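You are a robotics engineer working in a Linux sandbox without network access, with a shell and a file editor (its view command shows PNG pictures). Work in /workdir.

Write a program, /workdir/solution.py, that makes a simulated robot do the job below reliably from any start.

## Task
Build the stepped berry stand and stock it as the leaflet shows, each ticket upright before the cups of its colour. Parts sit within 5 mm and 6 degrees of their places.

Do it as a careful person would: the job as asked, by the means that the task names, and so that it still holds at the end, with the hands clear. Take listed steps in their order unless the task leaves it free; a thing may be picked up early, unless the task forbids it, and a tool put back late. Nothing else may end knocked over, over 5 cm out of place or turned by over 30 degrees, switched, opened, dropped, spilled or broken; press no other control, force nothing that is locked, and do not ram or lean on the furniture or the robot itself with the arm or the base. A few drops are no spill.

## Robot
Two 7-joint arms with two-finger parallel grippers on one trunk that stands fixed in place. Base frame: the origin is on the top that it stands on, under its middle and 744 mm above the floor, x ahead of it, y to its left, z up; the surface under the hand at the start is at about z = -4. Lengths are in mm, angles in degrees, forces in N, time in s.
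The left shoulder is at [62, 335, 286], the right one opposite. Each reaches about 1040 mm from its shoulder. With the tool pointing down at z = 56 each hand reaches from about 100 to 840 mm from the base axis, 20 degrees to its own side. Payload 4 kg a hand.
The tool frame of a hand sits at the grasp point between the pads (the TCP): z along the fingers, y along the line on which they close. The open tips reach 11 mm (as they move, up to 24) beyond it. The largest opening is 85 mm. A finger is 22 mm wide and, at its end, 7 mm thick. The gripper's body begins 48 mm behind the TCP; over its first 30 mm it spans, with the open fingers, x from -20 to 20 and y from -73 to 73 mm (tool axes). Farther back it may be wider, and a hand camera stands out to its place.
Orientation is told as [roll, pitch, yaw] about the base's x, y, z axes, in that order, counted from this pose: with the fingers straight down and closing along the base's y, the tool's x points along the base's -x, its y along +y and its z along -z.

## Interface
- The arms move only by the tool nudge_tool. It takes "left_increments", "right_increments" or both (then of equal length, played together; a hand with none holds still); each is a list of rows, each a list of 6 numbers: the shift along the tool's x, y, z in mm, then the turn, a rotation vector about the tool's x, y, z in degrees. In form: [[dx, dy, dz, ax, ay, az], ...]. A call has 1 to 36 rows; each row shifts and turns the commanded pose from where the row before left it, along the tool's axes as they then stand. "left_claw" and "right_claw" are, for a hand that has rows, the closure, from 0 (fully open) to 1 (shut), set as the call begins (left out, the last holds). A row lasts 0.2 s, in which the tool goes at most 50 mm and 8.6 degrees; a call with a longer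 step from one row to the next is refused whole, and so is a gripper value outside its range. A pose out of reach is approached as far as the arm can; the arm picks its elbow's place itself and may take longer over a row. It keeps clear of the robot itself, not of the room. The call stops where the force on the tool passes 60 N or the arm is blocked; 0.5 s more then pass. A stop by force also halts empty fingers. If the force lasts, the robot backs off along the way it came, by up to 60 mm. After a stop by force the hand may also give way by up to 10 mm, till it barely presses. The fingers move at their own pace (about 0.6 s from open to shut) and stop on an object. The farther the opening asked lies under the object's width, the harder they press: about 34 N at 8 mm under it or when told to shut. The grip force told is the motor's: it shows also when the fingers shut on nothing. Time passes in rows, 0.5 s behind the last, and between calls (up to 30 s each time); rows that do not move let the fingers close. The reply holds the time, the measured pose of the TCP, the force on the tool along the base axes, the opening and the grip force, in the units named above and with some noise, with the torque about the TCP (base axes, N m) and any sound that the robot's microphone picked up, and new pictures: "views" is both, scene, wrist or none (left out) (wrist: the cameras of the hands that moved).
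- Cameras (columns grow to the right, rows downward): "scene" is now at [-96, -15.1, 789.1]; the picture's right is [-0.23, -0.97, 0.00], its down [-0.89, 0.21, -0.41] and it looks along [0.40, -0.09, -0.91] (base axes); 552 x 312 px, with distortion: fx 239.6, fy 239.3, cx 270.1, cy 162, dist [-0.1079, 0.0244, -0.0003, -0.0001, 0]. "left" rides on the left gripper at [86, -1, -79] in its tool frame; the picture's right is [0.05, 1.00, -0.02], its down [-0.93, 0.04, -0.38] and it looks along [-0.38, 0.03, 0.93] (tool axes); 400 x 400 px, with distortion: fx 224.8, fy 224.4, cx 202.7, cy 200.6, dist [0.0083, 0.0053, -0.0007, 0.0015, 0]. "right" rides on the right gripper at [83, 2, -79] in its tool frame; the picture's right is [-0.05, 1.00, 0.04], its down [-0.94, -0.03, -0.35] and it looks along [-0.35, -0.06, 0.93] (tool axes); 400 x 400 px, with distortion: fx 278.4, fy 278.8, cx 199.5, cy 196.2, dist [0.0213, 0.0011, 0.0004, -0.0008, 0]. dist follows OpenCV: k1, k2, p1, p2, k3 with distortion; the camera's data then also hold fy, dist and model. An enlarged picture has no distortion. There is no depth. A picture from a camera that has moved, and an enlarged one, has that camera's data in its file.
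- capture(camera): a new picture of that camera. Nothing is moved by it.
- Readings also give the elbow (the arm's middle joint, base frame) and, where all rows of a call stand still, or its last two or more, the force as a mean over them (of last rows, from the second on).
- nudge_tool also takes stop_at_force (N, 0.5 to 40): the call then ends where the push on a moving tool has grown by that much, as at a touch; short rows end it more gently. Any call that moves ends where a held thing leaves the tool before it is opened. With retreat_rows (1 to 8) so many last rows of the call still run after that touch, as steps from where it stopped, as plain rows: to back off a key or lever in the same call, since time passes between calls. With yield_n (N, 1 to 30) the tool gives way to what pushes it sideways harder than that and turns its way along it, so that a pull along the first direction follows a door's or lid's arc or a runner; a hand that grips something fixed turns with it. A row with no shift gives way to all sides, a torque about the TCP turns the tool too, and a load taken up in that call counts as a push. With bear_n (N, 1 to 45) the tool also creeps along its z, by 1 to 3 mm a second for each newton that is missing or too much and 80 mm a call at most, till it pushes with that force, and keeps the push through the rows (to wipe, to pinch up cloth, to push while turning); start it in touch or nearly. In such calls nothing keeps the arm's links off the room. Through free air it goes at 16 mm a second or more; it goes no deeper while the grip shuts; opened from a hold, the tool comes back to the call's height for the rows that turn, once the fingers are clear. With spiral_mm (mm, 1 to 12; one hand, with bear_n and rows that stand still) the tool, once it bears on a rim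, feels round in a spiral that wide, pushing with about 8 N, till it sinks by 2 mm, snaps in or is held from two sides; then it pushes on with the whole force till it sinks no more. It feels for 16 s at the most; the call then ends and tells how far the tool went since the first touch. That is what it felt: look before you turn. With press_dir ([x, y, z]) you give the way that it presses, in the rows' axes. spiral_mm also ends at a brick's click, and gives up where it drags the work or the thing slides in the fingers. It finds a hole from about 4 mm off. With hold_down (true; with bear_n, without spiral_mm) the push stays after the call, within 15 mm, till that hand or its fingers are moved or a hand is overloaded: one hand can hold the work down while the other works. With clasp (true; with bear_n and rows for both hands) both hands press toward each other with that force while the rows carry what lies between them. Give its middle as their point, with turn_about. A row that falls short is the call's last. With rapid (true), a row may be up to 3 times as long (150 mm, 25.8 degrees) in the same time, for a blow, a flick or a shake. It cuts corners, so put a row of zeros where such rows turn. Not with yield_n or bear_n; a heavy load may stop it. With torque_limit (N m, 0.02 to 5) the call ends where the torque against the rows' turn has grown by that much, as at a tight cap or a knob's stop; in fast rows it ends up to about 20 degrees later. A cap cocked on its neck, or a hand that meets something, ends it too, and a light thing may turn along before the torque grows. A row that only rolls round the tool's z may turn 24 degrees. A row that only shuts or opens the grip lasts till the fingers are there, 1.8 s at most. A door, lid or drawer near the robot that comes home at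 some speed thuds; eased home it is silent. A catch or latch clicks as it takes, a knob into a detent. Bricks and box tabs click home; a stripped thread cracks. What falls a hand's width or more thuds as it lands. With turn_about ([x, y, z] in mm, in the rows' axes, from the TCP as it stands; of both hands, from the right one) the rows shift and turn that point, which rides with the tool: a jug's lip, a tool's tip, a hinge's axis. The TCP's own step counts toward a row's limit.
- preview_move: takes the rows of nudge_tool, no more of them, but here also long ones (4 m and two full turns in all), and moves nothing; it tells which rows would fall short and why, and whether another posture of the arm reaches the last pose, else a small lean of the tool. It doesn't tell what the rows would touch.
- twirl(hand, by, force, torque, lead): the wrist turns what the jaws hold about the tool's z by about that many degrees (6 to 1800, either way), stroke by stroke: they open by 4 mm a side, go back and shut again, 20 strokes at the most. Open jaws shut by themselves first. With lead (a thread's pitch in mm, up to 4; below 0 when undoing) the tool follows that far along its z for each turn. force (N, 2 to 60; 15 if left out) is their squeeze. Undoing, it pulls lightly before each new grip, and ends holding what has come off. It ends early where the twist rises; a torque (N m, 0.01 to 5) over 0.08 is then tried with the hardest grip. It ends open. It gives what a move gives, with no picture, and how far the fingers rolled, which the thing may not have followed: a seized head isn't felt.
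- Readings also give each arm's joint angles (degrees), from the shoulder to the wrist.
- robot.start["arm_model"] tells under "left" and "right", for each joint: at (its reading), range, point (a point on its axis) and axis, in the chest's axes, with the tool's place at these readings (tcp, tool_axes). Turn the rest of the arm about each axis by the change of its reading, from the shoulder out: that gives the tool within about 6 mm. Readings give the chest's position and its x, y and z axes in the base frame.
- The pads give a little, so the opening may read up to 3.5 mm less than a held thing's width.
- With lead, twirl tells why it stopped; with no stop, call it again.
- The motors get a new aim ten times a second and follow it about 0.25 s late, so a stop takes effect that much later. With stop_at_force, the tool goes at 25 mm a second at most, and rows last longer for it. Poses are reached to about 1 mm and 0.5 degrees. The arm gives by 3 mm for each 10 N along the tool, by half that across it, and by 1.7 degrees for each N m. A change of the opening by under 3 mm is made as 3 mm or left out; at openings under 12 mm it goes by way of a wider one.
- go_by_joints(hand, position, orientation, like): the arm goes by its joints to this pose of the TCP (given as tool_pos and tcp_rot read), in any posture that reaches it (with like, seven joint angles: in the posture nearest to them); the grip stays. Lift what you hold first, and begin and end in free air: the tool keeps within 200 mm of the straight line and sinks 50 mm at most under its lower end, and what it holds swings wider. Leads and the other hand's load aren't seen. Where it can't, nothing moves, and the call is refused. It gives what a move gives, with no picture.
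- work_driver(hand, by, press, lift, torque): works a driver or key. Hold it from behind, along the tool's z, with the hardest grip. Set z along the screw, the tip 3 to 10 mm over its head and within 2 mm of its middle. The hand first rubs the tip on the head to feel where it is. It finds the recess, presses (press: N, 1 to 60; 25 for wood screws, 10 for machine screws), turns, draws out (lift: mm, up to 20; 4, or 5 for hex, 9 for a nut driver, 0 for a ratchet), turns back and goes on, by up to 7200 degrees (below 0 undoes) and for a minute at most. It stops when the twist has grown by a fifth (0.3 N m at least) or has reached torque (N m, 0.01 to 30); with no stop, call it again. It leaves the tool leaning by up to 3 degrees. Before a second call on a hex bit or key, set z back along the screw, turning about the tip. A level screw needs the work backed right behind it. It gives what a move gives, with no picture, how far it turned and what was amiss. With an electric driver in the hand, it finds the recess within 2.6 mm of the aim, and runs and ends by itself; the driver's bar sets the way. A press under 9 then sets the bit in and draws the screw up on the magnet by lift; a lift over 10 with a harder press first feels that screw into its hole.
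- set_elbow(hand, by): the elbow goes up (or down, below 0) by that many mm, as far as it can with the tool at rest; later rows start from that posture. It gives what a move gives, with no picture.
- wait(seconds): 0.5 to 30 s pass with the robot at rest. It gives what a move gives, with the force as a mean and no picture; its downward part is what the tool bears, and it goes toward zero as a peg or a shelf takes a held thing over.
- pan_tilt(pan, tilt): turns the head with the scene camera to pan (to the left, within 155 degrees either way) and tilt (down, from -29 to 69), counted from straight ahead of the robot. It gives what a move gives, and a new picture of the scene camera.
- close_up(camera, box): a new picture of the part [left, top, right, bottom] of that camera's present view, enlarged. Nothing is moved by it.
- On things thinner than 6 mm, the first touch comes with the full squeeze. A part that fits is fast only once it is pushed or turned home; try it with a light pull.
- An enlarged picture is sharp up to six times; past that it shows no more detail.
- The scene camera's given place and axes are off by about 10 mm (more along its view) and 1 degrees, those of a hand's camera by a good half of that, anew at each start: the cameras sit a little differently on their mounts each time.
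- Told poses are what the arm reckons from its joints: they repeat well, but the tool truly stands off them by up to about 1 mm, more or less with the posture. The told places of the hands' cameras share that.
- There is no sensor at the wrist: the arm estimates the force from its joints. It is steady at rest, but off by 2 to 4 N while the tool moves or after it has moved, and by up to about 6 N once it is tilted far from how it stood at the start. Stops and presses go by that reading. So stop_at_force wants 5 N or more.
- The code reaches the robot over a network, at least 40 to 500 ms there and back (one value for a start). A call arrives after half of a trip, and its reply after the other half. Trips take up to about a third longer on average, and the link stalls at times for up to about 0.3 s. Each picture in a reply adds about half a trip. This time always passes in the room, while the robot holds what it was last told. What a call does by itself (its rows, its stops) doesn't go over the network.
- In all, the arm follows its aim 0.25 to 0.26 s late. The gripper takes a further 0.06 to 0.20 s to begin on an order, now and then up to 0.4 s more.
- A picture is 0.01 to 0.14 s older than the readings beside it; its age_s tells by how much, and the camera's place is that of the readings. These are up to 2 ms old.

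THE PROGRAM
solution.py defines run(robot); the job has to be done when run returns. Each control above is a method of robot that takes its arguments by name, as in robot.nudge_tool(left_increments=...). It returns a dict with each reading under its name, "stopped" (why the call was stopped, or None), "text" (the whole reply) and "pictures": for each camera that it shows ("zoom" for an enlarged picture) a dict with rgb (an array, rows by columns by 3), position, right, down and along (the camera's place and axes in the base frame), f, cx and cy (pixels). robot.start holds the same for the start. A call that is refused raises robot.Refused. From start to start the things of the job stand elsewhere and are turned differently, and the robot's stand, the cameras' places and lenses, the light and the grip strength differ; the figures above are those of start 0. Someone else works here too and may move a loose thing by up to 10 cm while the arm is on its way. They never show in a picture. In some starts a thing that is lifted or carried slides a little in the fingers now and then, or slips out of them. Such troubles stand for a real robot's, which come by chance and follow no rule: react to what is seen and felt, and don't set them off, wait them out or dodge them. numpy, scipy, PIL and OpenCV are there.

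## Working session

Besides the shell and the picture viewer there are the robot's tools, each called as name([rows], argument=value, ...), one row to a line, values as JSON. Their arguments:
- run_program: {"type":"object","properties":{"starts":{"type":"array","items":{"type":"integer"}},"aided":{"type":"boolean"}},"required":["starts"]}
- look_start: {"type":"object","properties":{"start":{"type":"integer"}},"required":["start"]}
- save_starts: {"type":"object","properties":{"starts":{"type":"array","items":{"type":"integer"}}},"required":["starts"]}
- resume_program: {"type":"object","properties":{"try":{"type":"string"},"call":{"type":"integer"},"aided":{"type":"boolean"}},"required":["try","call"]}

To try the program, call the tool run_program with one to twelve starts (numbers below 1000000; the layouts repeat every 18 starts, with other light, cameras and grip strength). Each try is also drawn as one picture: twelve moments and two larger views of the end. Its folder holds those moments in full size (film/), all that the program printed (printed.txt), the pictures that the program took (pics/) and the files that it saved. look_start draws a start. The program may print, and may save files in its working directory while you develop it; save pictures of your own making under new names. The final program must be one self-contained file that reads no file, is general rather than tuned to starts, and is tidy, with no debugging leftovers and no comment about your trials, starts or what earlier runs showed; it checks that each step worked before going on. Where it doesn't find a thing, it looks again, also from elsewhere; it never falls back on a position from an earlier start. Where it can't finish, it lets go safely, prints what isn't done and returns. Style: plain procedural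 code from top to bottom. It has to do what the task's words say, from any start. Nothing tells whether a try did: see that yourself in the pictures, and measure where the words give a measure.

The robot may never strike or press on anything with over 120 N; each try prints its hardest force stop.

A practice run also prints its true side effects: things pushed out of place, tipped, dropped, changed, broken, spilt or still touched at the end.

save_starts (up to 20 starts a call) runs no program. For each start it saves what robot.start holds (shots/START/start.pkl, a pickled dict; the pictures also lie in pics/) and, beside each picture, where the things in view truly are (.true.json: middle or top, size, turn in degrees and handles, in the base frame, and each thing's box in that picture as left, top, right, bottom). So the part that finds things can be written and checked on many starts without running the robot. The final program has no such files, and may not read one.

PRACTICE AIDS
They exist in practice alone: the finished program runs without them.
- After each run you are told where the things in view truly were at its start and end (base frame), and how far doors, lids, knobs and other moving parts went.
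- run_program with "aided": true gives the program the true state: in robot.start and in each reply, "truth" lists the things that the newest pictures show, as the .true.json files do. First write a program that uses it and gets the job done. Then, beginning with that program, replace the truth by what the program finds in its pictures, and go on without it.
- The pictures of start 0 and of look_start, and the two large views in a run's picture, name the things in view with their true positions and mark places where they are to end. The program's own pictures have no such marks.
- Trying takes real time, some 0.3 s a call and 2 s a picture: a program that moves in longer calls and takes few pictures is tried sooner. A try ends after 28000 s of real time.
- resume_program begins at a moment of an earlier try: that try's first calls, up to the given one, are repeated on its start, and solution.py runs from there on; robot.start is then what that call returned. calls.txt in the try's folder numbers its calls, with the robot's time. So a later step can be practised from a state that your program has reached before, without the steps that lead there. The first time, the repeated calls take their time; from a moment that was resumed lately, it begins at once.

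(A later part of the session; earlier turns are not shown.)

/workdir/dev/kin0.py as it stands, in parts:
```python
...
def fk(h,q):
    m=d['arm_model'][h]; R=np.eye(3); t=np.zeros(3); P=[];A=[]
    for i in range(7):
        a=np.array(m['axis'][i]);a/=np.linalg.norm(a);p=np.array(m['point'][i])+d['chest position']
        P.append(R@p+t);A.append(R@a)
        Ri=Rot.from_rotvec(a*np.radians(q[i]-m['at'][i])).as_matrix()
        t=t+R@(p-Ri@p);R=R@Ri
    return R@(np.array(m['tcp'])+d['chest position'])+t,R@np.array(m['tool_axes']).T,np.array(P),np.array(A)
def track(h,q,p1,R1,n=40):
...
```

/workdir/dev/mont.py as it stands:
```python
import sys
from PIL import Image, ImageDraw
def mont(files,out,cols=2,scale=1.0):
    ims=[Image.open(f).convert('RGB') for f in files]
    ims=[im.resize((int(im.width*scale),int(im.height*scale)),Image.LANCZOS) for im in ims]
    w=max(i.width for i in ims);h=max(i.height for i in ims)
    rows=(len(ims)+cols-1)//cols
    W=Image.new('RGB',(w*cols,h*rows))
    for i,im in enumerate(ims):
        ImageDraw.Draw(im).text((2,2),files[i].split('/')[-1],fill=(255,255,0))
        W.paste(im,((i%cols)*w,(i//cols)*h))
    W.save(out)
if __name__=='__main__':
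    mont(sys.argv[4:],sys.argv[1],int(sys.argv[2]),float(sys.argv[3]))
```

```bash
cd /workdir; cat > dev/rect0.py <<'EOF'
import numpy as np,pickle,cv2
def project(c,P):
    d=P-c['position'];z=d@c['along'];x=d@c['right']/z;y=d@c['down']/z
    if 'dist' in c:
        k1,k2,p1,p2,k3=c['dist'];r2=x*x+y*y;g=1+k1*r2+k2*r2**2+k3*r2**3
        x,y=x*g+2*p1*x*y+p2*(r2+2*x*x),y*g+p1*(r2+2*y*y)+2*p2*x*y
    return np.stack([c['f']*x+c['cx'],c.get('fy',c['f'])*y+c['cy']],-1)
if __name__=='__main__':
  ims=[]
  for s in (3,9,14,12,10,6):
    c=pickle.load(open(f'shots/{s}/start.pkl','rb'))['pictures']['scene']
    k=2.4
    X,Y=np.meshgrid(np.arange(950,-250,-k),np.arange(900,-1000,-k),indexing='ij')
    uv=project(c,np.stack([X,Y,0*X-4],-1)).astype(np.float32)
    im=cv2.remap(c['rgb'],uv[...,0],uv[...,1],cv2.INTER_CUBIC)
    for x in range(-200,1000,200):
        for y in range(-1000,1000,200):
            cv2.drawMarker(im,(int((900-y)/k),int((950-x)/k)),(255,255,0) if x or y else (255,0,0),cv2.MARKER_CROSS,6)
    ims.append(im)
  cv2.imwrite('pics/a.png',np.vstack([np.hstack(ims[i:i+2]) for i in (0,2,4)])[...,::-1])
EOF
python3 dev/rect0.py
```

```text
(no output)
```

View /workdir/pics/a.png

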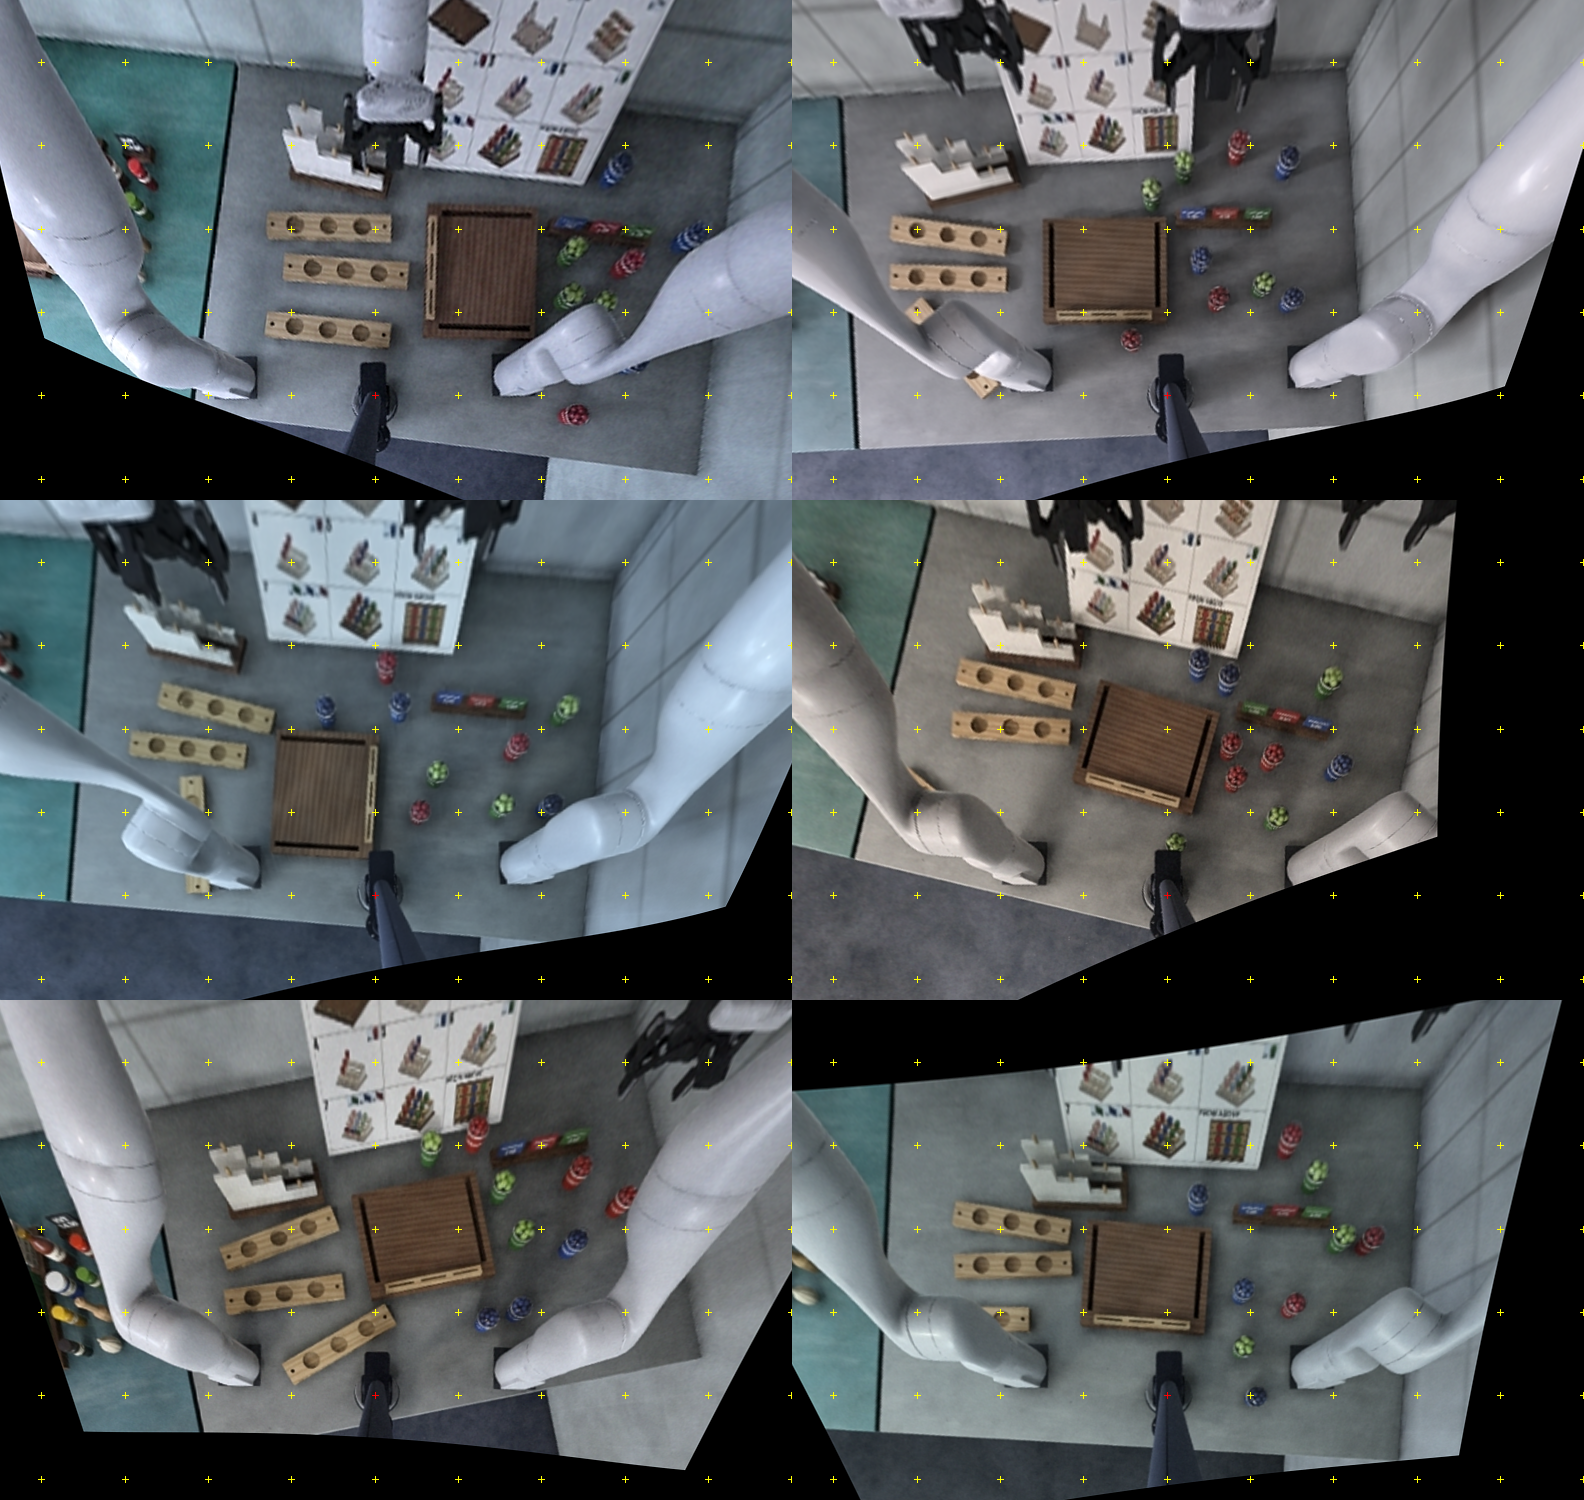

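```bash
cd /workdir; cat > dev/ortho.py <<'EOF'
import numpy as np,cv2,json,sys
sys.path.insert(0,'/workdir/dev')
from rect0 import project
def load(f):
    c={k:(np.array(v) if isinstance(v,list) else v) for k,v in json.load(open(f+'.json')).items()}
    c['rgb']=cv2.imread(f+'.png')[...,::-1].copy();return c
def ortho(c,o,ex,ey,xr,yr,k,grid=50,gamma=1.0,proj=project):
    X,Y=np.meshgrid(np.arange(xr[0],xr[1],k),np.arange(yr[1],yr[0],-k))
    P=np.array(o)+X[...,None]*np.array(ex)+Y[...,None]*np.array(ey)
    uv=proj(c,P).astype(np.float32)
    im=cv2.remap(c['rgb'],uv[...,0],uv[...,1],cv2.INTER_CUBIC)
    im=(255*(im/255.)**gamma).astype(np.uint8)
    for x in range(int(np.ceil(xr[0]/grid))*grid,int(xr[1]),grid):
        cv2.putText(im,str(x),(int((x-xr[0])/k)-8,10),0,0.35,(255,255,0))
        for y in range(int(np.ceil(yr[0]/grid))*grid,int(yr[1]),grid):
            cv2.drawMarker(im,(int(round((x-xr[0])/k)),int(round((yr[1]-y)/k))),(255,255,0),cv2.MARKER_CROSS,4)
            cv2.putText(im,str(y),(0,int((yr[1]-y)/k)+4),0,0.35,(255,255,0))
    return im
EOF
python3 - <<'EOF'
import sys;sys.path.insert(0,'dev')
from ortho import *
R='runs/004_start0/pics/'
a=ortho(load(R+'047_zoom'),[0,0,0],[1,0,0],[0,0,1],(-220,150),(-30,570),1,gamma=0.6)
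b=ortho(load(R+'033_zoom'),[400,130,330],[1,0,0],[0,0,1],(-80,120),(-30,210),0.4,20,0.5)
c=ortho(load(R+'038_zoom'),[400.3,130,330],[1,0,0],[0,0,1],(-80,80),(-30,210),0.4,20,0.5)
d=ortho(load(R+'040_zoom'),[400.3,130,330],[1,0,0],[0,0,1],(-80,80),(-30,210),0.4,20,0.5)
cv2.imwrite('pics/a.png',np.hstack([a,b,c,d])[...,::-1])
EOF
```

```text
(no output)
```

View /workdir/pics/a.png

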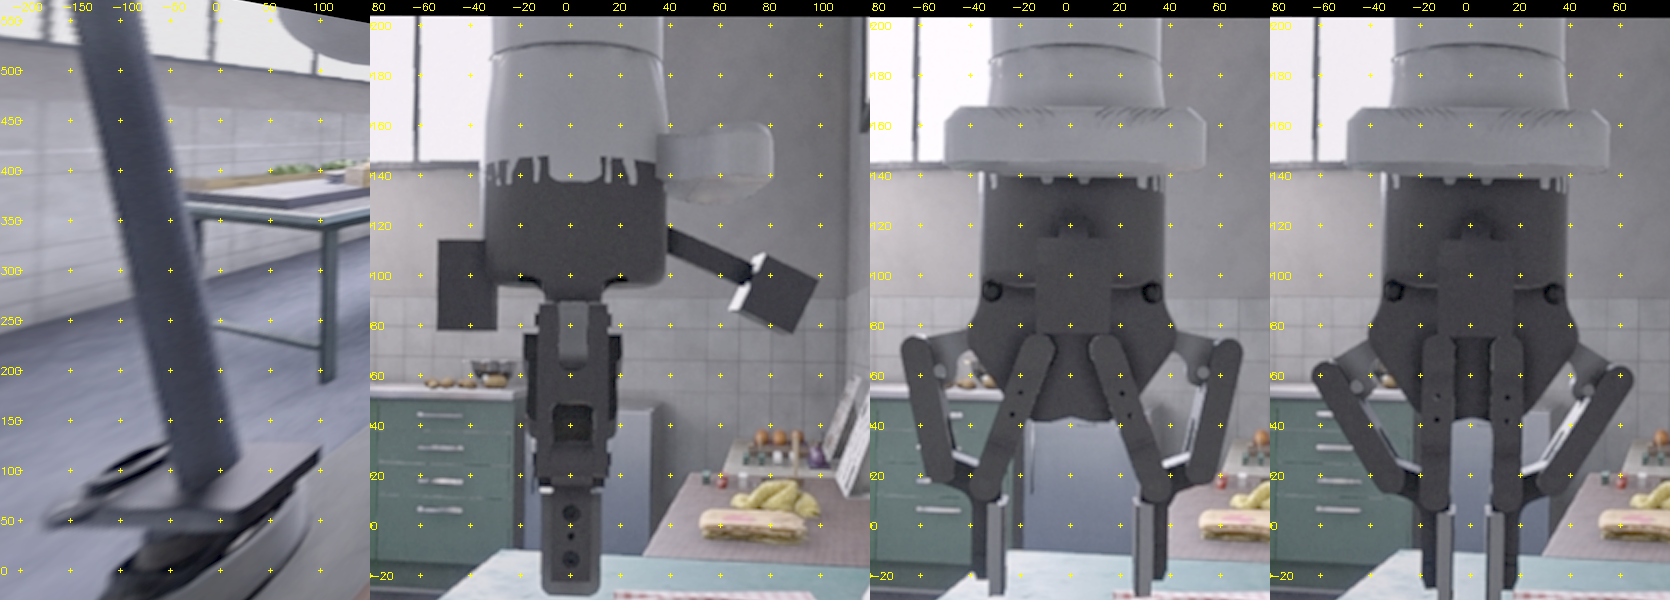

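```bash
cd /workdir; mkdir -p src
cat > dev/build.sh <<'EOF'
#!/bin/bash
cd /workdir
cat src/*.py "$@" > solution.py
python3 -m py_compile solution.py
EOF
chmod +x dev/build.sh
cat > src/00_head.py <<'EOF'
"""Builds the stepped berry stand and stocks it as the leaflet shows.

Lengths are in mm and angles in degrees. A pose is a 4 x 4 matrix in the base frame.
"""
from types import SimpleNamespace

import cv2
import numpy as np
from scipy import ndimage
from scipy.spatial.transform import Rotation

HANDS = ("left", "right")
X, Y, Z = np.eye(3)
DOWN = np.diag([-1.0, 1.0, -1.0, 1.0])


class Trouble(Exception):
    """A step did not work out."""


EOF
cat > src/10_geom.py <<'EOF'
# ---------------------------------------------------------------- poses

def shift(x=0.0, y=0.0, z=0.0):
    pose = np.eye(4)
    pose[:3, 3] = x, y, z
    return pose


def turn(axis, angle):
    """Pose, or array of poses, turned about an axis through the origin."""
    angle = np.radians(np.asarray(angle, float))[..., None, None]
    cross = np.zeros((4, 4))
    cross[:3, :3] = np.cross(np.eye(3), axis)
    return np.eye(4) + np.sin(angle) * cross + (1 - np.cos(angle)) * (cross @ cross)


def twist(values):
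    """Pose from a shift and a rotation vector."""
    pose = shift(*values[:3])
    pose[:3, :3] = cv2.Rodrigues(np.radians(np.asarray(values[3:6], float)))[0]
    return pose


def rotation_vector(pose):
    return Rotation.from_matrix(pose[..., :3, :3]).as_rotvec(degrees=True)


def inverse(pose):
    return np.linalg.inv(pose)


def apply(pose, points):
    points = np.asarray(points, float)
    if pose.ndim == 2:
        return points @ pose[:3, :3].T + pose[:3, 3]
    return points @ pose[..., :3, :3].swapaxes(-1, -2) + pose[..., None, :3, 3]


def length(vectors):
    return np.linalg.norm(vectors, axis=-1)


def unit(vectors):
    return vectors / np.maximum(length(vectors), 1e-9)[..., None]


def wrap(angle):
    return (angle + 180.0) % 360.0 - 180.0


def bearing(x, y):
    return np.degrees(np.arctan2(y, x))


def yaw_of(pose):
    return bearing(pose[0, 0], pose[1, 0])


def tilt_of(pose):
    return np.degrees(np.arccos(np.clip(pose[2, 2], -1, 1)))


def gap(a, b):
    """Distance and angle between two poses."""
    return length(a[:3, 3] - b[:3, 3]), length(rotation_vector(inverse(a) @ b))


def between(a, b, share):
    pose = a @ twist(np.r_[0, 0, 0, rotation_vector(inverse(a) @ b) * share])
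    pose[:3, 3] += (b[:3, 3] - a[:3, 3]) * share
    return pose


# ---------------------------------------------------------------- arm kinematics

def chain(arm, joints):
    """Tool poses, joint places and joint axes for rows of joint angles."""
    joints = np.atleast_2d(joints)
    pose = np.tile(arm.chest, (len(joints), 1, 1))
    places, axes = [], []
    for i, (point, axis) in enumerate(zip(arm.points, arm.axes)):
        places.append(pose[:, :3, :3] @ point + pose[:, :3, 3])
        axes.append(pose[:, :3, :3] @ axis)
        link = turn(axis, joints[:, i] - arm.at[i])
        link[:, :3, 3] = point - link[:, :3, :3] @ point
        pose = pose @ link
    return pose @ arm.tool, np.stack(places, 1), np.stack(axes, 1)


def read_arm(start, hand):
    model = start["arm_model"][hand]
    chest, tool = shift(*start["chest position"]), shift(*model["tcp"])
    chest[:3, :3] = Rotation.from_matrix(np.array(start["chest axes"]).T).as_matrix()
    tool[:3, :3] = Rotation.from_matrix(np.array(model["tool_axes"]).T).as_matrix()
    arm = SimpleNamespace(chest=chest, tool=tool, at=np.array(model["at"]), limits=np.array(model["range"]),
                          points=np.array(model["point"]), axes=unit(np.array(model["axis"])))
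    arm.upright, places, axes = (value[0] for value in chain(arm, np.zeros(7)))
    arm.signs = np.sign(axes @ (Y + Z))
    arm.shoulder = np.r_[places[0, :2], places[1, 2]]
    arm.links = np.diff([places[1, 2], places[3, 2], places[5, 2], arm.upright[2, 3]])
    return arm


def follow(arm, joints, poses, rounds=3):
    """Least joint motion that brings the tool to nearby poses, and whether it gets there."""
    joints = np.array(np.atleast_2d(joints), float)
    for _ in range(rounds + 1):
        tool, places, axes = chain(arm, joints)
        miss = np.c_[(poses[..., :3, 3] - tool[:, :3, 3]) / 1000,
                     np.radians(rotation_vector(poses[..., :3, :3] @ tool[:, :3, :3].swapaxes(1, 2)))]
        rates = np.concatenate([np.cross(axes, tool[:, None, :3, 3] - places) / 1000, axes], 2)
        step = rates @ np.linalg.solve(rates.swapaxes(1, 2) @ rates + 1e-5 * np.eye(6), miss[..., None])
        joints += np.clip(np.degrees(step[..., 0]), -20, 20)
    return joints, length(miss) < 1.5e-3


def postures(arm, poses, swivels):
    """Joint angles for tool poses, the elbow swung from its highest place by the given angles."""
    upper, fore, hand = arm.links
    reach = poses[:, :3, 3] - hand * poses[:, :3, 2] - arm.shoulder
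    span = np.clip(length(reach), 1.1 * (upper - fore), 0.999 * (upper + fore))
    along = unit(reach)
    side = unit(np.cross(Z, along))
    out = (upper ** 2 - fore ** 2 + span ** 2) / (2 * span)
    swivels = np.radians(swivels)[:, None]
    elbow = along * out[:, None] + np.sqrt(upper ** 2 - out ** 2)[:, None] * (
        np.cos(swivels) * np.cross(along, side) + np.sin(swivels) * side)
    sense = np.where((elbow[:, :2] * along[:, :2]).sum(1) < 0, -1.0, 1.0)
    frame = np.tile(np.eye(4), (len(poses), 1, 1))
    joints = []
    for link, sign in ((elbow, sense), (along * span[:, None] - elbow, 1.0), (poses[:, :3, 2], None)):
        x, y, z = np.einsum("nij,ni->jn", frame[:, :3, :3], link)
        if sign is None:
            sign = np.where(x < -np.abs(y), -1.0, 1.0)
        joints += [bearing(sign * x, sign * y), sign * bearing(z, np.hypot(x, y))]
        frame = frame @ turn(Z, joints[-2]) @ turn(Y, joints[-1])
    rest = frame[:, :3, :3].swapaxes(1, 2) @ poses[:, :3, :3] @ arm.upright[:3, :3].T
    joints.append(bearing(rest[:, 0, 0], rest[:, 1, 0]))
    joints, reached = follow(arm, np.stack(joints, 1) * arm.signs, poses, 2)
    return wrap(joints), reached


def joint_room(arm, joints):
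    """Degrees left to the nearest joint limit; a nearly straight elbow counts as one."""
    room = np.minimum(joints - arm.limits[:, 0], arm.limits[:, 1] - joints).min(-1)
    return np.minimum(room, joints[..., 3] - 14)


EOF
cat > dev/t1.py <<'EOF'
import pickle, time
def rd_pose(r,h):
    p=shift(*r[h+'_tool_pos']); p[:3,:3]=Rotation.from_euler('xyz',r[h+'_tcp_rot'],degrees=True).as_matrix(); return p@DOWN
def gj(w,h,pose,sw=0):
    q,ok=postures(w.arms[h],pose[None],np.array([sw]))
    t=time.time();c=w.r['clock']; q0=np.array(w.r[h+'_joint angles'])
    try:
        w.r=w.robot.go_by_joints(hand=h,position=pose[:3,3].tolist(),orientation=Rotation.from_matrix((pose@DOWN)[:3,:3]).as_euler('xyz',degrees=True).tolist(),like=q[0].tolist())
    except w.robot.Refused as e:
        print('refused',e); return
    print(h,ok,q[0].round(1),w.r[h+'_joint angles'],np.round(gap(rd_pose(w.r,h),pose),2),w.r['stopped'],'dq',np.abs(q0-q[0]).max().round(),'dt',round(w.r['clock']-c,1),round(time.time()-t,1))
def snap(w,cam,box=None):
    if box is None: box=[0,0,552,312] if cam=='scene' else [0,0,400,400]
    p=w.robot.close_up(camera=cam,box=box)['pictures']['zoom']; p['cam']=cam; p['read']={k:v for k,v in w.r.items() if k not in('pictures','text')}
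    w.pics.append(p)
def run(robot):
    w=SimpleNamespace(robot=robot,r=robot.start,arms={h:read_arm(robot.start,h) for h in HANDS},pics=[])
    for h,s in (('left',1),('right',-1)):
        gj(w,h,shift(380,330*s,400)@turn(Z,180)@DOWN)
    w.r=robot.nudge_tool(left_increments=[[0]*6]*3,right_increments=[[0]*6]*3,left_claw=0.8,right_claw=0.8)
    w.r=robot.pan_tilt(pan=0,tilt=60)
    snap(w,'scene')
    for b in ([80,0,330,142],[230,0,480,142],[60,80,310,222],[240,80,490,222],[60,170,310,312],[240,170,490,312]): snap(w,'scene',b)
    for h,s in (('left',1),('right',-1)):
        snap(w,h)
        gj(w,h,shift(380,330*s,400)@turn(Z,120*s)@DOWN)
        w.r=robot.wait(seconds=0.5)
        snap(w,h)
    pl=[t for t in robot.start['truth'] if 'plinth' in t['name']][0]
    c=np.array(pl['centre'])
    for h,s in (('left',1),('right',-1)):
        az=bearing(*(c-w.arms[h].shoulder)[:2])
        for yaw,lean,z,back in ((90,0,250,50),(180,-15,170,10),(270,0,250,50),(200,20,220,0)):
            gj(w,h,shift(c[0],c[1],z)@turn(Z,az)@shift(-50)@turn(Z,yaw)@shift(-back)@turn(Y,lean)@DOWN)
            w.r=robot.wait(seconds=0.5)
            snap(w,h)
        gj(w,h,shift(380,330*s,400)@turn(Z,180)@DOWN)
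    pickle.dump((robot.start,w.pics),open('data.pkl','wb'))
EOF
dev/build.sh dev/t1.py; python3 - <<'EOF'
import pickle,time
from solution import *
np.set_printoptions(precision=1,suppress=True,linewidth=150)
d=pickle.load(open('shots/0/start.pkl','rb'))
for h in HANDS:
    a=read_arm(d,h);print(a.signs,a.links,a.shoulder)
    P=shift(400,100,100)@turn(Z,np.array([0,90,180,270,120.]))@DOWN
    q,ok=postures(a,P,np.array([0,0,0,0,30]));print(q,ok)
    t=time.time();postures(a,np.tile(P,(1000,1,1)),np.zeros(5000));print(time.time()-t)
EOF
```

```text
[-1.  1.  1.  1.  1.  1.  1.] [420.8 314.4 309.5] [ 59.8 330.  285.8]
[[  33.9   29.8   -0.   110.3    0.    39.8  146.1]
 [  33.9   29.8   -0.   110.3    0.    39.8   56.1]
 [  33.9   29.8   -0.   110.3    0.    39.8  -33.9]
 [  33.9   29.8   -0.   110.3    0.    39.8 -123.9]
 [   1.5   40.1  -49.   109.1   39.8   49.5  -11.3]] [ True  True  True  True  True]
0.05959010124206543
[ 1.  1. -1.  1. -1.  1. -1.] [420.8 314.3 309.5] [  60.  -330.   285.8]
[[  51.5   43.7    0.    81.3   -0.    55.   128.5]
 [  51.5   43.7    0.    81.3   -0.    55.  -141.5]
 [  51.5   43.7    0.    81.3   -0.    55.   -51.5]
 [  51.5   43.7    0.    81.3   -0.    55.    38.5]
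 [  73.4   48.3   40.3   82.4  -33.3   61.5  -86.6]] [ True  True  True  True  True]
0.04689288139343262
```

```bash
cd /workdir; cat > dev/quiet.py <<'EOF'
import builtins
def print(*a, **k):
    with open('log.txt', 'a') as f:
        builtins.print(*a, file=f, **k)
np.set_printoptions(precision=2, suppress=True, linewidth=200)
EOF
dev/build.sh dev/quiet.py dev/t1.py
```

```text
(no output)
```

run_program(starts=[0,9,14], aided=true)

```text
start 0: the program ran to its end; ended at 82 s after 45 calls; force stops 0; side effects: none; picture: runs/005_start0/film.png
truly, at the start (base frame, mm): grooved plinth middle [284.0, -54.0, 13.0], turned 79.0 degrees; stepped side middle [573.0, 243.0, 60.0], turned 91.0 degrees; stepped side middle [623.0, 244.0, 60.0], turned 91.0 degrees; cup tread middle [240.0, 306.0, 2.0], turned -100.0 degrees; cup tread middle [396.0, 281.0, 2.0], turned -94.0 degrees; cup tread middle [483.0, 219.0, 2.0], turned -101.0 degrees; cranberry cup middle [508.0, -92.0, 29.0], turned -59.0 degrees; cranberry cup middle [223.0, -445.0, 29.0], turned -78.0 degrees; cranberry ticket middle [434.0, -314.0, 20.0], turned -96.0 degrees; blueberry cup middle [-14.0, -230.0, 29.0], turned 25.0 degrees; blueberry cup middle [522.0, -497.0, 29.0], turned 37.0 degrees; blueberry ticket middle [426.0, -389.0, 20.0], turned 84.0 degrees; gooseberry cup middle [355.0, -320.0, 29.0], turned 167.0 degrees; gooseberry cup middle [266.0, -332.0, 29.0], turned 93.0 degrees; gooseberry cup middle [531.0, 30.0, 29.0], turned 74.0 degrees; gooseberry ticket middle [441.0, -240.0, 20.0], turned 84.0 degrees
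truly, at the end (base frame, mm): grooved plinth middle [284.0, -54.0, 13.0], turned 79.0 degrees; stepped side middle [573.0, 243.0, 60.0], turned 91.0 degrees; stepped side middle [623.0, 244.0, 60.0], turned 91.0 degrees; cup tread middle [240.0, 306.0, 2.0], turned -100.0 degrees; cup tread middle [396.0, 281.0, 2.0], turned -94.0 degrees; cup tread middle [483.0, 219.0, 2.0], turned -101.0 degrees; cranberry cup middle [179.0, -540.0, 29.0], turned 85.0 degrees; cranberry cup middle [508.0, -92.0, 29.0], turned -59.0 degrees; cranberry cup middle [223.0, -445.0, 29.0], turned -78.0 degrees; cranberry ticket middle [434.0, -314.0, 20.0], turned -96.0 degrees; blueberry cup middle [139.0, -402.0, 29.0], turned -55.0 degrees; blueberry cup middle [-14.0, -230.0, 29.0], turned 25.0 degrees; blueberry cup middle [522.0, -497.0, 29.0], turned 37.0 degrees; blueberry ticket middle [426.0, -389.0, 20.0], turned 84.0 degrees; gooseberry cup middle [355.0, -320.0, 29.0], turned 167.0 degrees; gooseberry cup middle [266.0, -332.0, 29.0], turned 93.0 degrees

start 9: the program ran to its end; ended at 95 s after 45 calls; force stops 0; side effects: none; picture: runs/005_start9/film.png
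truly, at the start (base frame, mm): grooved plinth middle [294.0, 150.0, 14.0], turned -90.0 degrees; stepped side middle [496.0, 464.0, 61.0], turned 102.0 degrees; stepped side middle [545.0, 474.0, 61.0], turned 102.0 degrees; cup tread middle [118.0, 518.0, 4.0], turned -139.0 degrees; cup tread middle [286.0, 525.0, 4.0], turned -93.0 degrees; cup tread middle [387.0, 523.0, 4.0], turned -99.0 degrees; cranberry cup middle [123.0, 87.0, 30.0], turned -117.0 degrees; cranberry cup middle [217.0, -112.0, 30.0], turned -162.0 degrees; cranberry cup middle [567.0, -165.0, 30.0], turned -98.0 degrees; cranberry ticket middle [416.0, -132.0, 21.0], turned -91.0 degrees; blueberry cup middle [307.0, -75.0, 30.0], turned -162.0 degrees; blueberry cup middle [530.0, -277.0, 30.0], turned -33.0 degrees; blueberry cup middle [212.0, -281.0, 30.0], turned -98.0 degrees; blueberry ticket middle [417.0, -58.0, 21.0], turned 89.0 degrees; gooseberry cup middle [247.0, -216.0, 30.0], turned -10.0 degrees; gooseberry cup middle [524.0, -39.0, 30.0], turned -6.0 degrees
truly, at the end (base frame, mm): grooved plinth middle [294.0, 150.0, 14.0], turned -90.0 degrees; stepped side middle [496.0, 464.0, 61.0], turned 102.0 degrees; stepped side middle [545.0, 474.0, 61.0], turned 102.0 degrees; cup tread middle [118.0, 518.0, 4.0], turned -139.0 degrees; cup tread middle [286.0, 525.0, 4.0], turned -93.0 degrees; cup tread middle [387.0, 523.0, 4.0], turned -99.0 degrees; cranberry cup middle [123.0, 87.0, 30.0], turned -117.0 degrees; cranberry cup middle [217.0, -112.0, 30.0], turned -162.0 degrees; cranberry cup middle [567.0, -165.0, 30.0], turned -98.0 degrees; cranberry ticket middle [416.0, -132.0, 21.0], turned -91.0 degrees; blueberry cup middle [307.0, -75.0, 30.0], turned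 -162.0 degrees; blueberry cup middle [530.0, -277.0, 30.0], turned -33.0 degrees; blueberry cup middle [212.0, -281.0, 30.0], turned -98.0 degrees; blueberry ticket middle [417.0, -58.0, 21.0], turned 89.0 degrees; gooseberry cup middle [247.0, -216.0, 30.0], turned -10.0 degrees; gooseberry cup middle [524.0, -39.0, 30.0], turned -6.0 degrees

start 14: the program ran to its end; ended at 92 s after 45 calls; force stops 0; side effects: none; picture: runs/005_start14/film.png
truly, at the start (base frame, mm): grooved plinth middle [227.0, 125.0, 17.0], turned -5.0 degrees; stepped side middle [559.0, 425.0, 62.0], turned 76.0 degrees; stepped side middle [607.0, 413.0, 62.0], turned 76.0 degrees; cup tread middle [141.0, 432.0, 6.0], turned 2.0 degrees; cup tread middle [340.0, 444.0, 6.0], turned -98.0 degrees; cup tread middle [435.0, 375.0, 6.0], turned -105.0 degrees; cranberry cup middle [506.0, -23.0, 32.0], turned -2.0 degrees; cranberry cup middle [319.0, -313.0, 32.0], turned 157.0 degrees; cranberry cup middle [175.0, -92.0, 32.0], turned 164.0 degrees; cranberry ticket middle [427.0, -235.0, 23.0], turned -96.0 degrees; blueberry cup middle [410.0, 116.0, 32.0], turned 100.0 degrees; blueberry cup middle [184.0, -386.0, 32.0], turned -71.0 degrees; blueberry cup middle [416.0, -51.0, 32.0], turned 146.0 degrees; blueberry ticket middle [435.0, -163.0, 23.0], turned 84.0 degrees; gooseberry cup middle [261.0, -132.0, 32.0], turned 6.0 degrees; gooseberry cup middle [399.0, -423.0, 32.0], turned -131.0 degrees
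truly, at the end (base frame, mm): grooved plinth middle [227.0, 125.0, 17.0], turned -5.0 degrees; stepped side middle [559.0, 425.0, 62.0], turned 76.0 degrees; stepped side middle [607.0, 413.0, 62.0], turned 76.0 degrees; cup tread middle [141.0, 432.0, 6.0], turned 2.0 degrees; cup tread middle [340.0, 444.0, 6.0], turned -98.0 degrees; cup tread middle [435.0, 375.0, 6.0], turned -105.0 degrees; cranberry cup middle [506.0, -23.0, 32.0], turned -2.0 degrees; cranberry cup middle [319.0, -313.0, 32.0], turned 157.0 degrees; cranberry cup middle [175.0, -92.0, 32.0], turned 164.0 degrees; cranberry ticket middle [427.0, -235.0, 23.0], turned -96.0 degrees; blueberry cup middle [410.0, 116.0, 32.0], turned 100.0 degrees; blueberry cup middle [184.0, -386.0, 32.0], turned -71.0 degrees; blueberry cup middle [416.0, -51.0, 32.0], turned 146.0 degrees; blueberry ticket middle [435.0, -163.0, 23.0], turned 84.0 degrees; gooseberry cup middle [261.0, -132.0, 32.0], turned 6.0 degrees; gooseberry cup middle [399.0, -423.0, 32.0], turned -131.0 degrees
```

```bash
cd /workdir; ls runs; cat $(ls -d runs/* | tail -1)/log.txt
```

```text
002_start0
004_start0
005_start0
005_start14
005_start9
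left [ True] [-0.1  0.8  0.1 88.7 -0.  90.5  0.3] [-10.7, 1.1, -10.7, 88.4, 0.3, 90.6, -0.1] [0.33 0.14] None dq 144.0 dt 8.1 3.9
right [ True] [-0.1  0.8  0.1 88.7 -0.  90.5  0.2] [7.5, 0.6, 7.7, 88.8, 0.2, 90.7, 0.2] [0.65 0.33] None dq 136.0 dt 7.8 4.5
left [ True] [-0.1  0.8  0.1 88.7 -0.  90.5 60.3] [-10.9, 0.9, -11.0, 88.6, 0.3, 90.2, 59.8] [0.33 0.22] None dq 60.0 dt 7.7 1.7
right [ True] [-0.1  0.8  0.1 88.7 -0.  90.5 60.2] [6.7, 0.6, 7.0, 88.9, 0.0, 90.6, 60.1] [0.55 0.22] None dq 60.0 dt 5.0 1.7
left [ True] [ 48.9  -3.8   0.2 121.6   0.   62.3  78.8] [45.5, -3.6, -3.0, 121.3, -0.2, 62.4, 79.1] [0.2  0.11] None dq 60.0 dt 4.0 1.6
left [ True] [ 37.4  15.6   0.1 119.4   0.   60.    0.2] [37.6, 15.7, 0.1, 119.3, 0.2, 60.1, -0.1] [0.22 0.22] None dq 79.0 dt 5.4 2.1
left [ True] [ 25.9  -3.8   0.2 121.5   0.   62.3 -78.2] [32.6, -4.0, 6.0, 121.7, 0.8, 62.3, -79.4] [0.48 0.23] None dq 78.0 dt 5.4 2.3
left [ True] [ 51.5 -14.6   0.4 140.   17.6  39.  -45.8] [48.6, -14.6, -1.4, 140.0, 16.1, 38.7, -43.6] [0.71 0.3 ] None dq 34.0 dt 3.2 1.3
left [ True] [-0.1  0.8  0.1 88.7 -0.  90.5  0.3] [8.0, 0.5, 8.2, 88.9, 0.2, 90.5, 0.1] [0.58 0.25] None dq 52.0 dt 4.0 1.8
right [ True] [ 58.   26.7   0.   82.2  -0.   71.  -83.9] [58.8, 26.7, 1.3, 82.3, -0.6, 71.0, -83.3] [0.55 0.1 ] None dq 144.0 dt 8.2 4.3
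right [ True] [63.9 42.8  0.  70.7  0.  81.5  0.1] [63.0, 42.8, -1.4, 70.8, 0.7, 81.4, -0.6] [0.21 0.27] None dq 83.0 dt 5.7 2.7
right [ True] [69.8 26.8  0.  82.2 -0.  71.  84.3] [67.3, 27.0, -3.8, 82.0, 1.9, 71.2, 82.8] [0.4  0.17] None dq 85.0 dt 5.6 2.7
right [ True] [ 58.4  17.5  -0.  106.7 -13.7  38.5  35. ] [58.4, 17.3, 0.1, 106.9, -14.2, 38.3, 35.5] [0.64 0.22] None dq 48.0 dt 4.0 1.8
right [ True] [-0.1  0.8  0.1 88.7 -0.  90.5  0.2] [7.0, 0.6, 7.3, 88.8, 0.1, 90.7, 0.3] [0.79 0.1 ] None dq 59.0 dt 4.1 1.9
```

```bash
cd /workdir; R=runs/005_start14/pics; F=($(ls $R/*zoom.png)); python3 dev/mont.py pics/a.png 3 1 ${F[@]:0:6}; python3 dev/mont.py pics/b.png 4 1 ${F[@]:7:12}
```

```text
(no output)
```

View /workdir/pics/a.png

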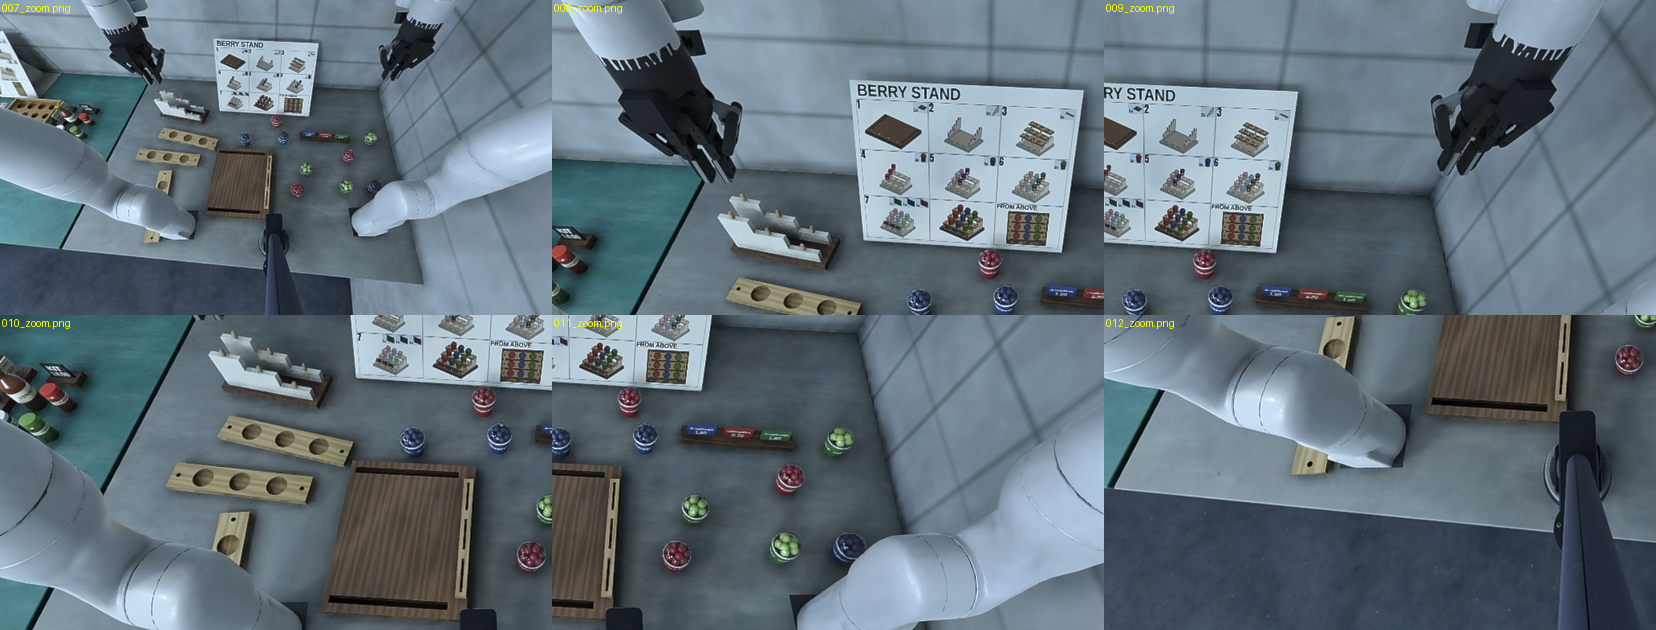

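View /workdir/pics/b.png

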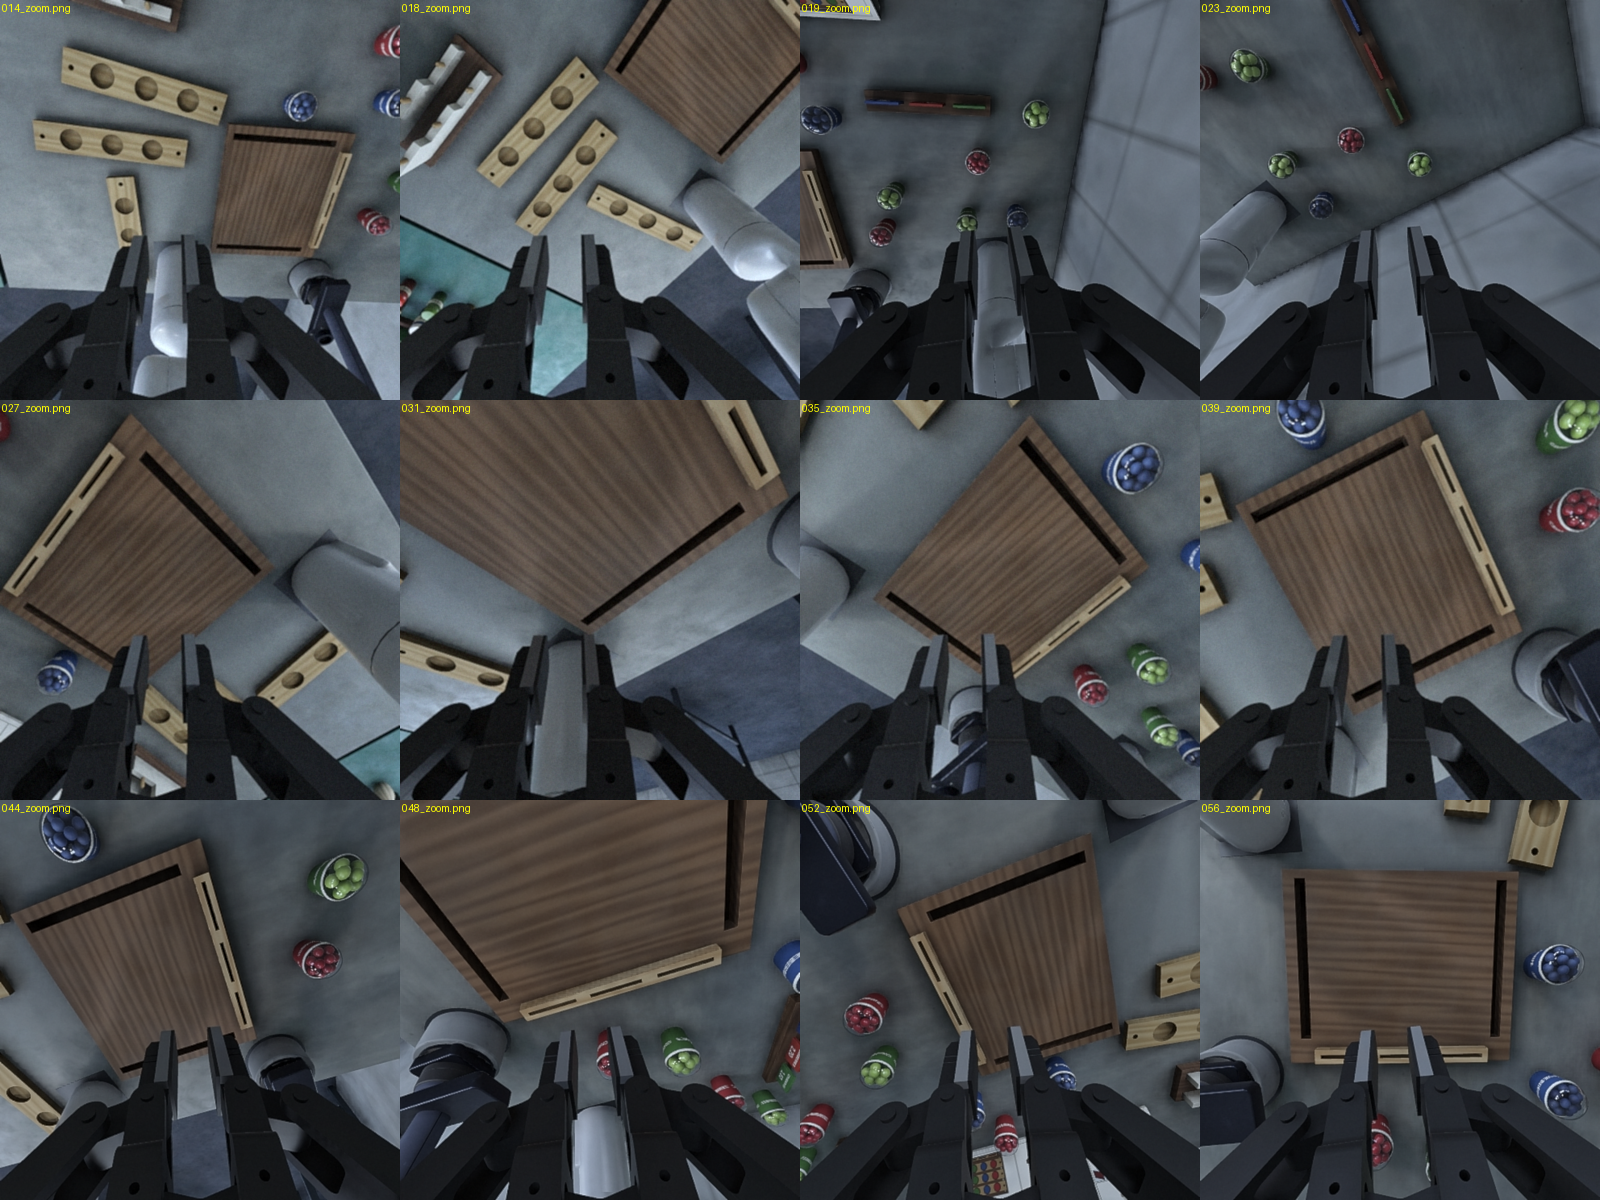

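```bash
cd /workdir; python3 - <<'EOF'
s=open('dev/t1.py').read()
s=s[:s.index('def run(')]
open('dev/t0.py','w').write(s)
EOF
cat > dev/t2.py <<'EOF'
def aimed(w,h,target,yaw,lean,dist,sizes):
    # camera axis through the target
    R=turn(Z,yaw)@turn(Y,lean)@DOWN
    cam=R@w.mount[h]
    pose=shift(*(np.array(target)-dist*cam[:3,2]-cam[:3,3]))@R
    gj(w,h,pose); w.r=w.robot.wait(seconds=0.7)
    c=w.robot.start['pictures'][h]
    for sz in sizes:
        if sz is None: snap(w,h); continue
        r=min(190,c['f']*sz/dist/2)
        snap(w,h,[int(c['cx']-r),int(c['cy']-r),int(c['cx']+r),int(c['cy']+r)])
def run(robot):
    w=SimpleNamespace(robot=robot,r=robot.start,arms={h:read_arm(robot.start,h) for h in HANDS},pics=[],mount={})
    for h in HANDS:
        c=robot.start['pictures'][h];P=shift(*c['position']);P[:3,:3]=np.array([c['right'],c['down'],c['along']]).T
        w.mount[h]=inverse(rd_pose(robot.start,h))@P
    for h,s in (('left',1),('right',-1)):
        gj(w,h,shift(380,330*s,400)@turn(Z,180)@DOWN)
    T=robot.start['truth']
    get=lambda n:[t for t in T if n in t['name']]
    c=np.array(get('plinth')[0]['centre'])
    for h,s in (('left',1),('right',-1)):
        az=bearing(*(c-w.arms[h].shoulder)[:2])
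        for yaw,lean,dist in ((60,-10,330),(140,10,330),(220,20,300),(290,0,330),(300,10,230)):
            aimed(w,h,c,az+yaw,lean,dist,[None])
        if h=='left':
            t=get('side')[0]; p=np.array(t['centre'])
            aimed(w,h,p,t['yaw']-90+25,-25,300,[260])
            aimed(w,h,p,t['yaw'],10,300,[260])
            aimed(w,h,p,t['yaw']+180,10,300,[260])
            aimed(w,h,p,t['yaw']+220,-15,300,[260])
            t=max(get('tread'),key=lambda t:t['centre'][0]); p=np.array(t['centre'])
            aimed(w,h,p,90,10,300,[330,100])
            aimed(w,h,p,270,0,300,[330])
            aimed(w,h,p,320,-20,330,[330,100])
        else:
            t=get('cranberry ticket')[0]; p=np.array(t['centre'])
            aimed(w,h,p,40,-25,260,[260,100])
            aimed(w,h,p,90,15,240,[260,100])
            aimed(w,h,p,170,0,240,[260,100])
            t=min(get('berry cup'),key=lambda t:length(np.array(t['centre'][:2])-[360,-300])); p=np.array(t['centre'])
            aimed(w,h,p,180,0,200,[100])
            aimed(w,h,p,90,20,200,[100])
            aimed(w,h,p,90,-35,230,[100])
            aimed(w,h,p,270,-35,230,[100])
        gj(w,h,shift(380,330*s,400)@turn(Z,180)@DOWN)
    pickle.dump((robot.start,w.pics),open('data.pkl','wb'))
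EOF
dev/build.sh dev/quiet.py dev/t0.py dev/t2.py
```

```text
(no output)
```

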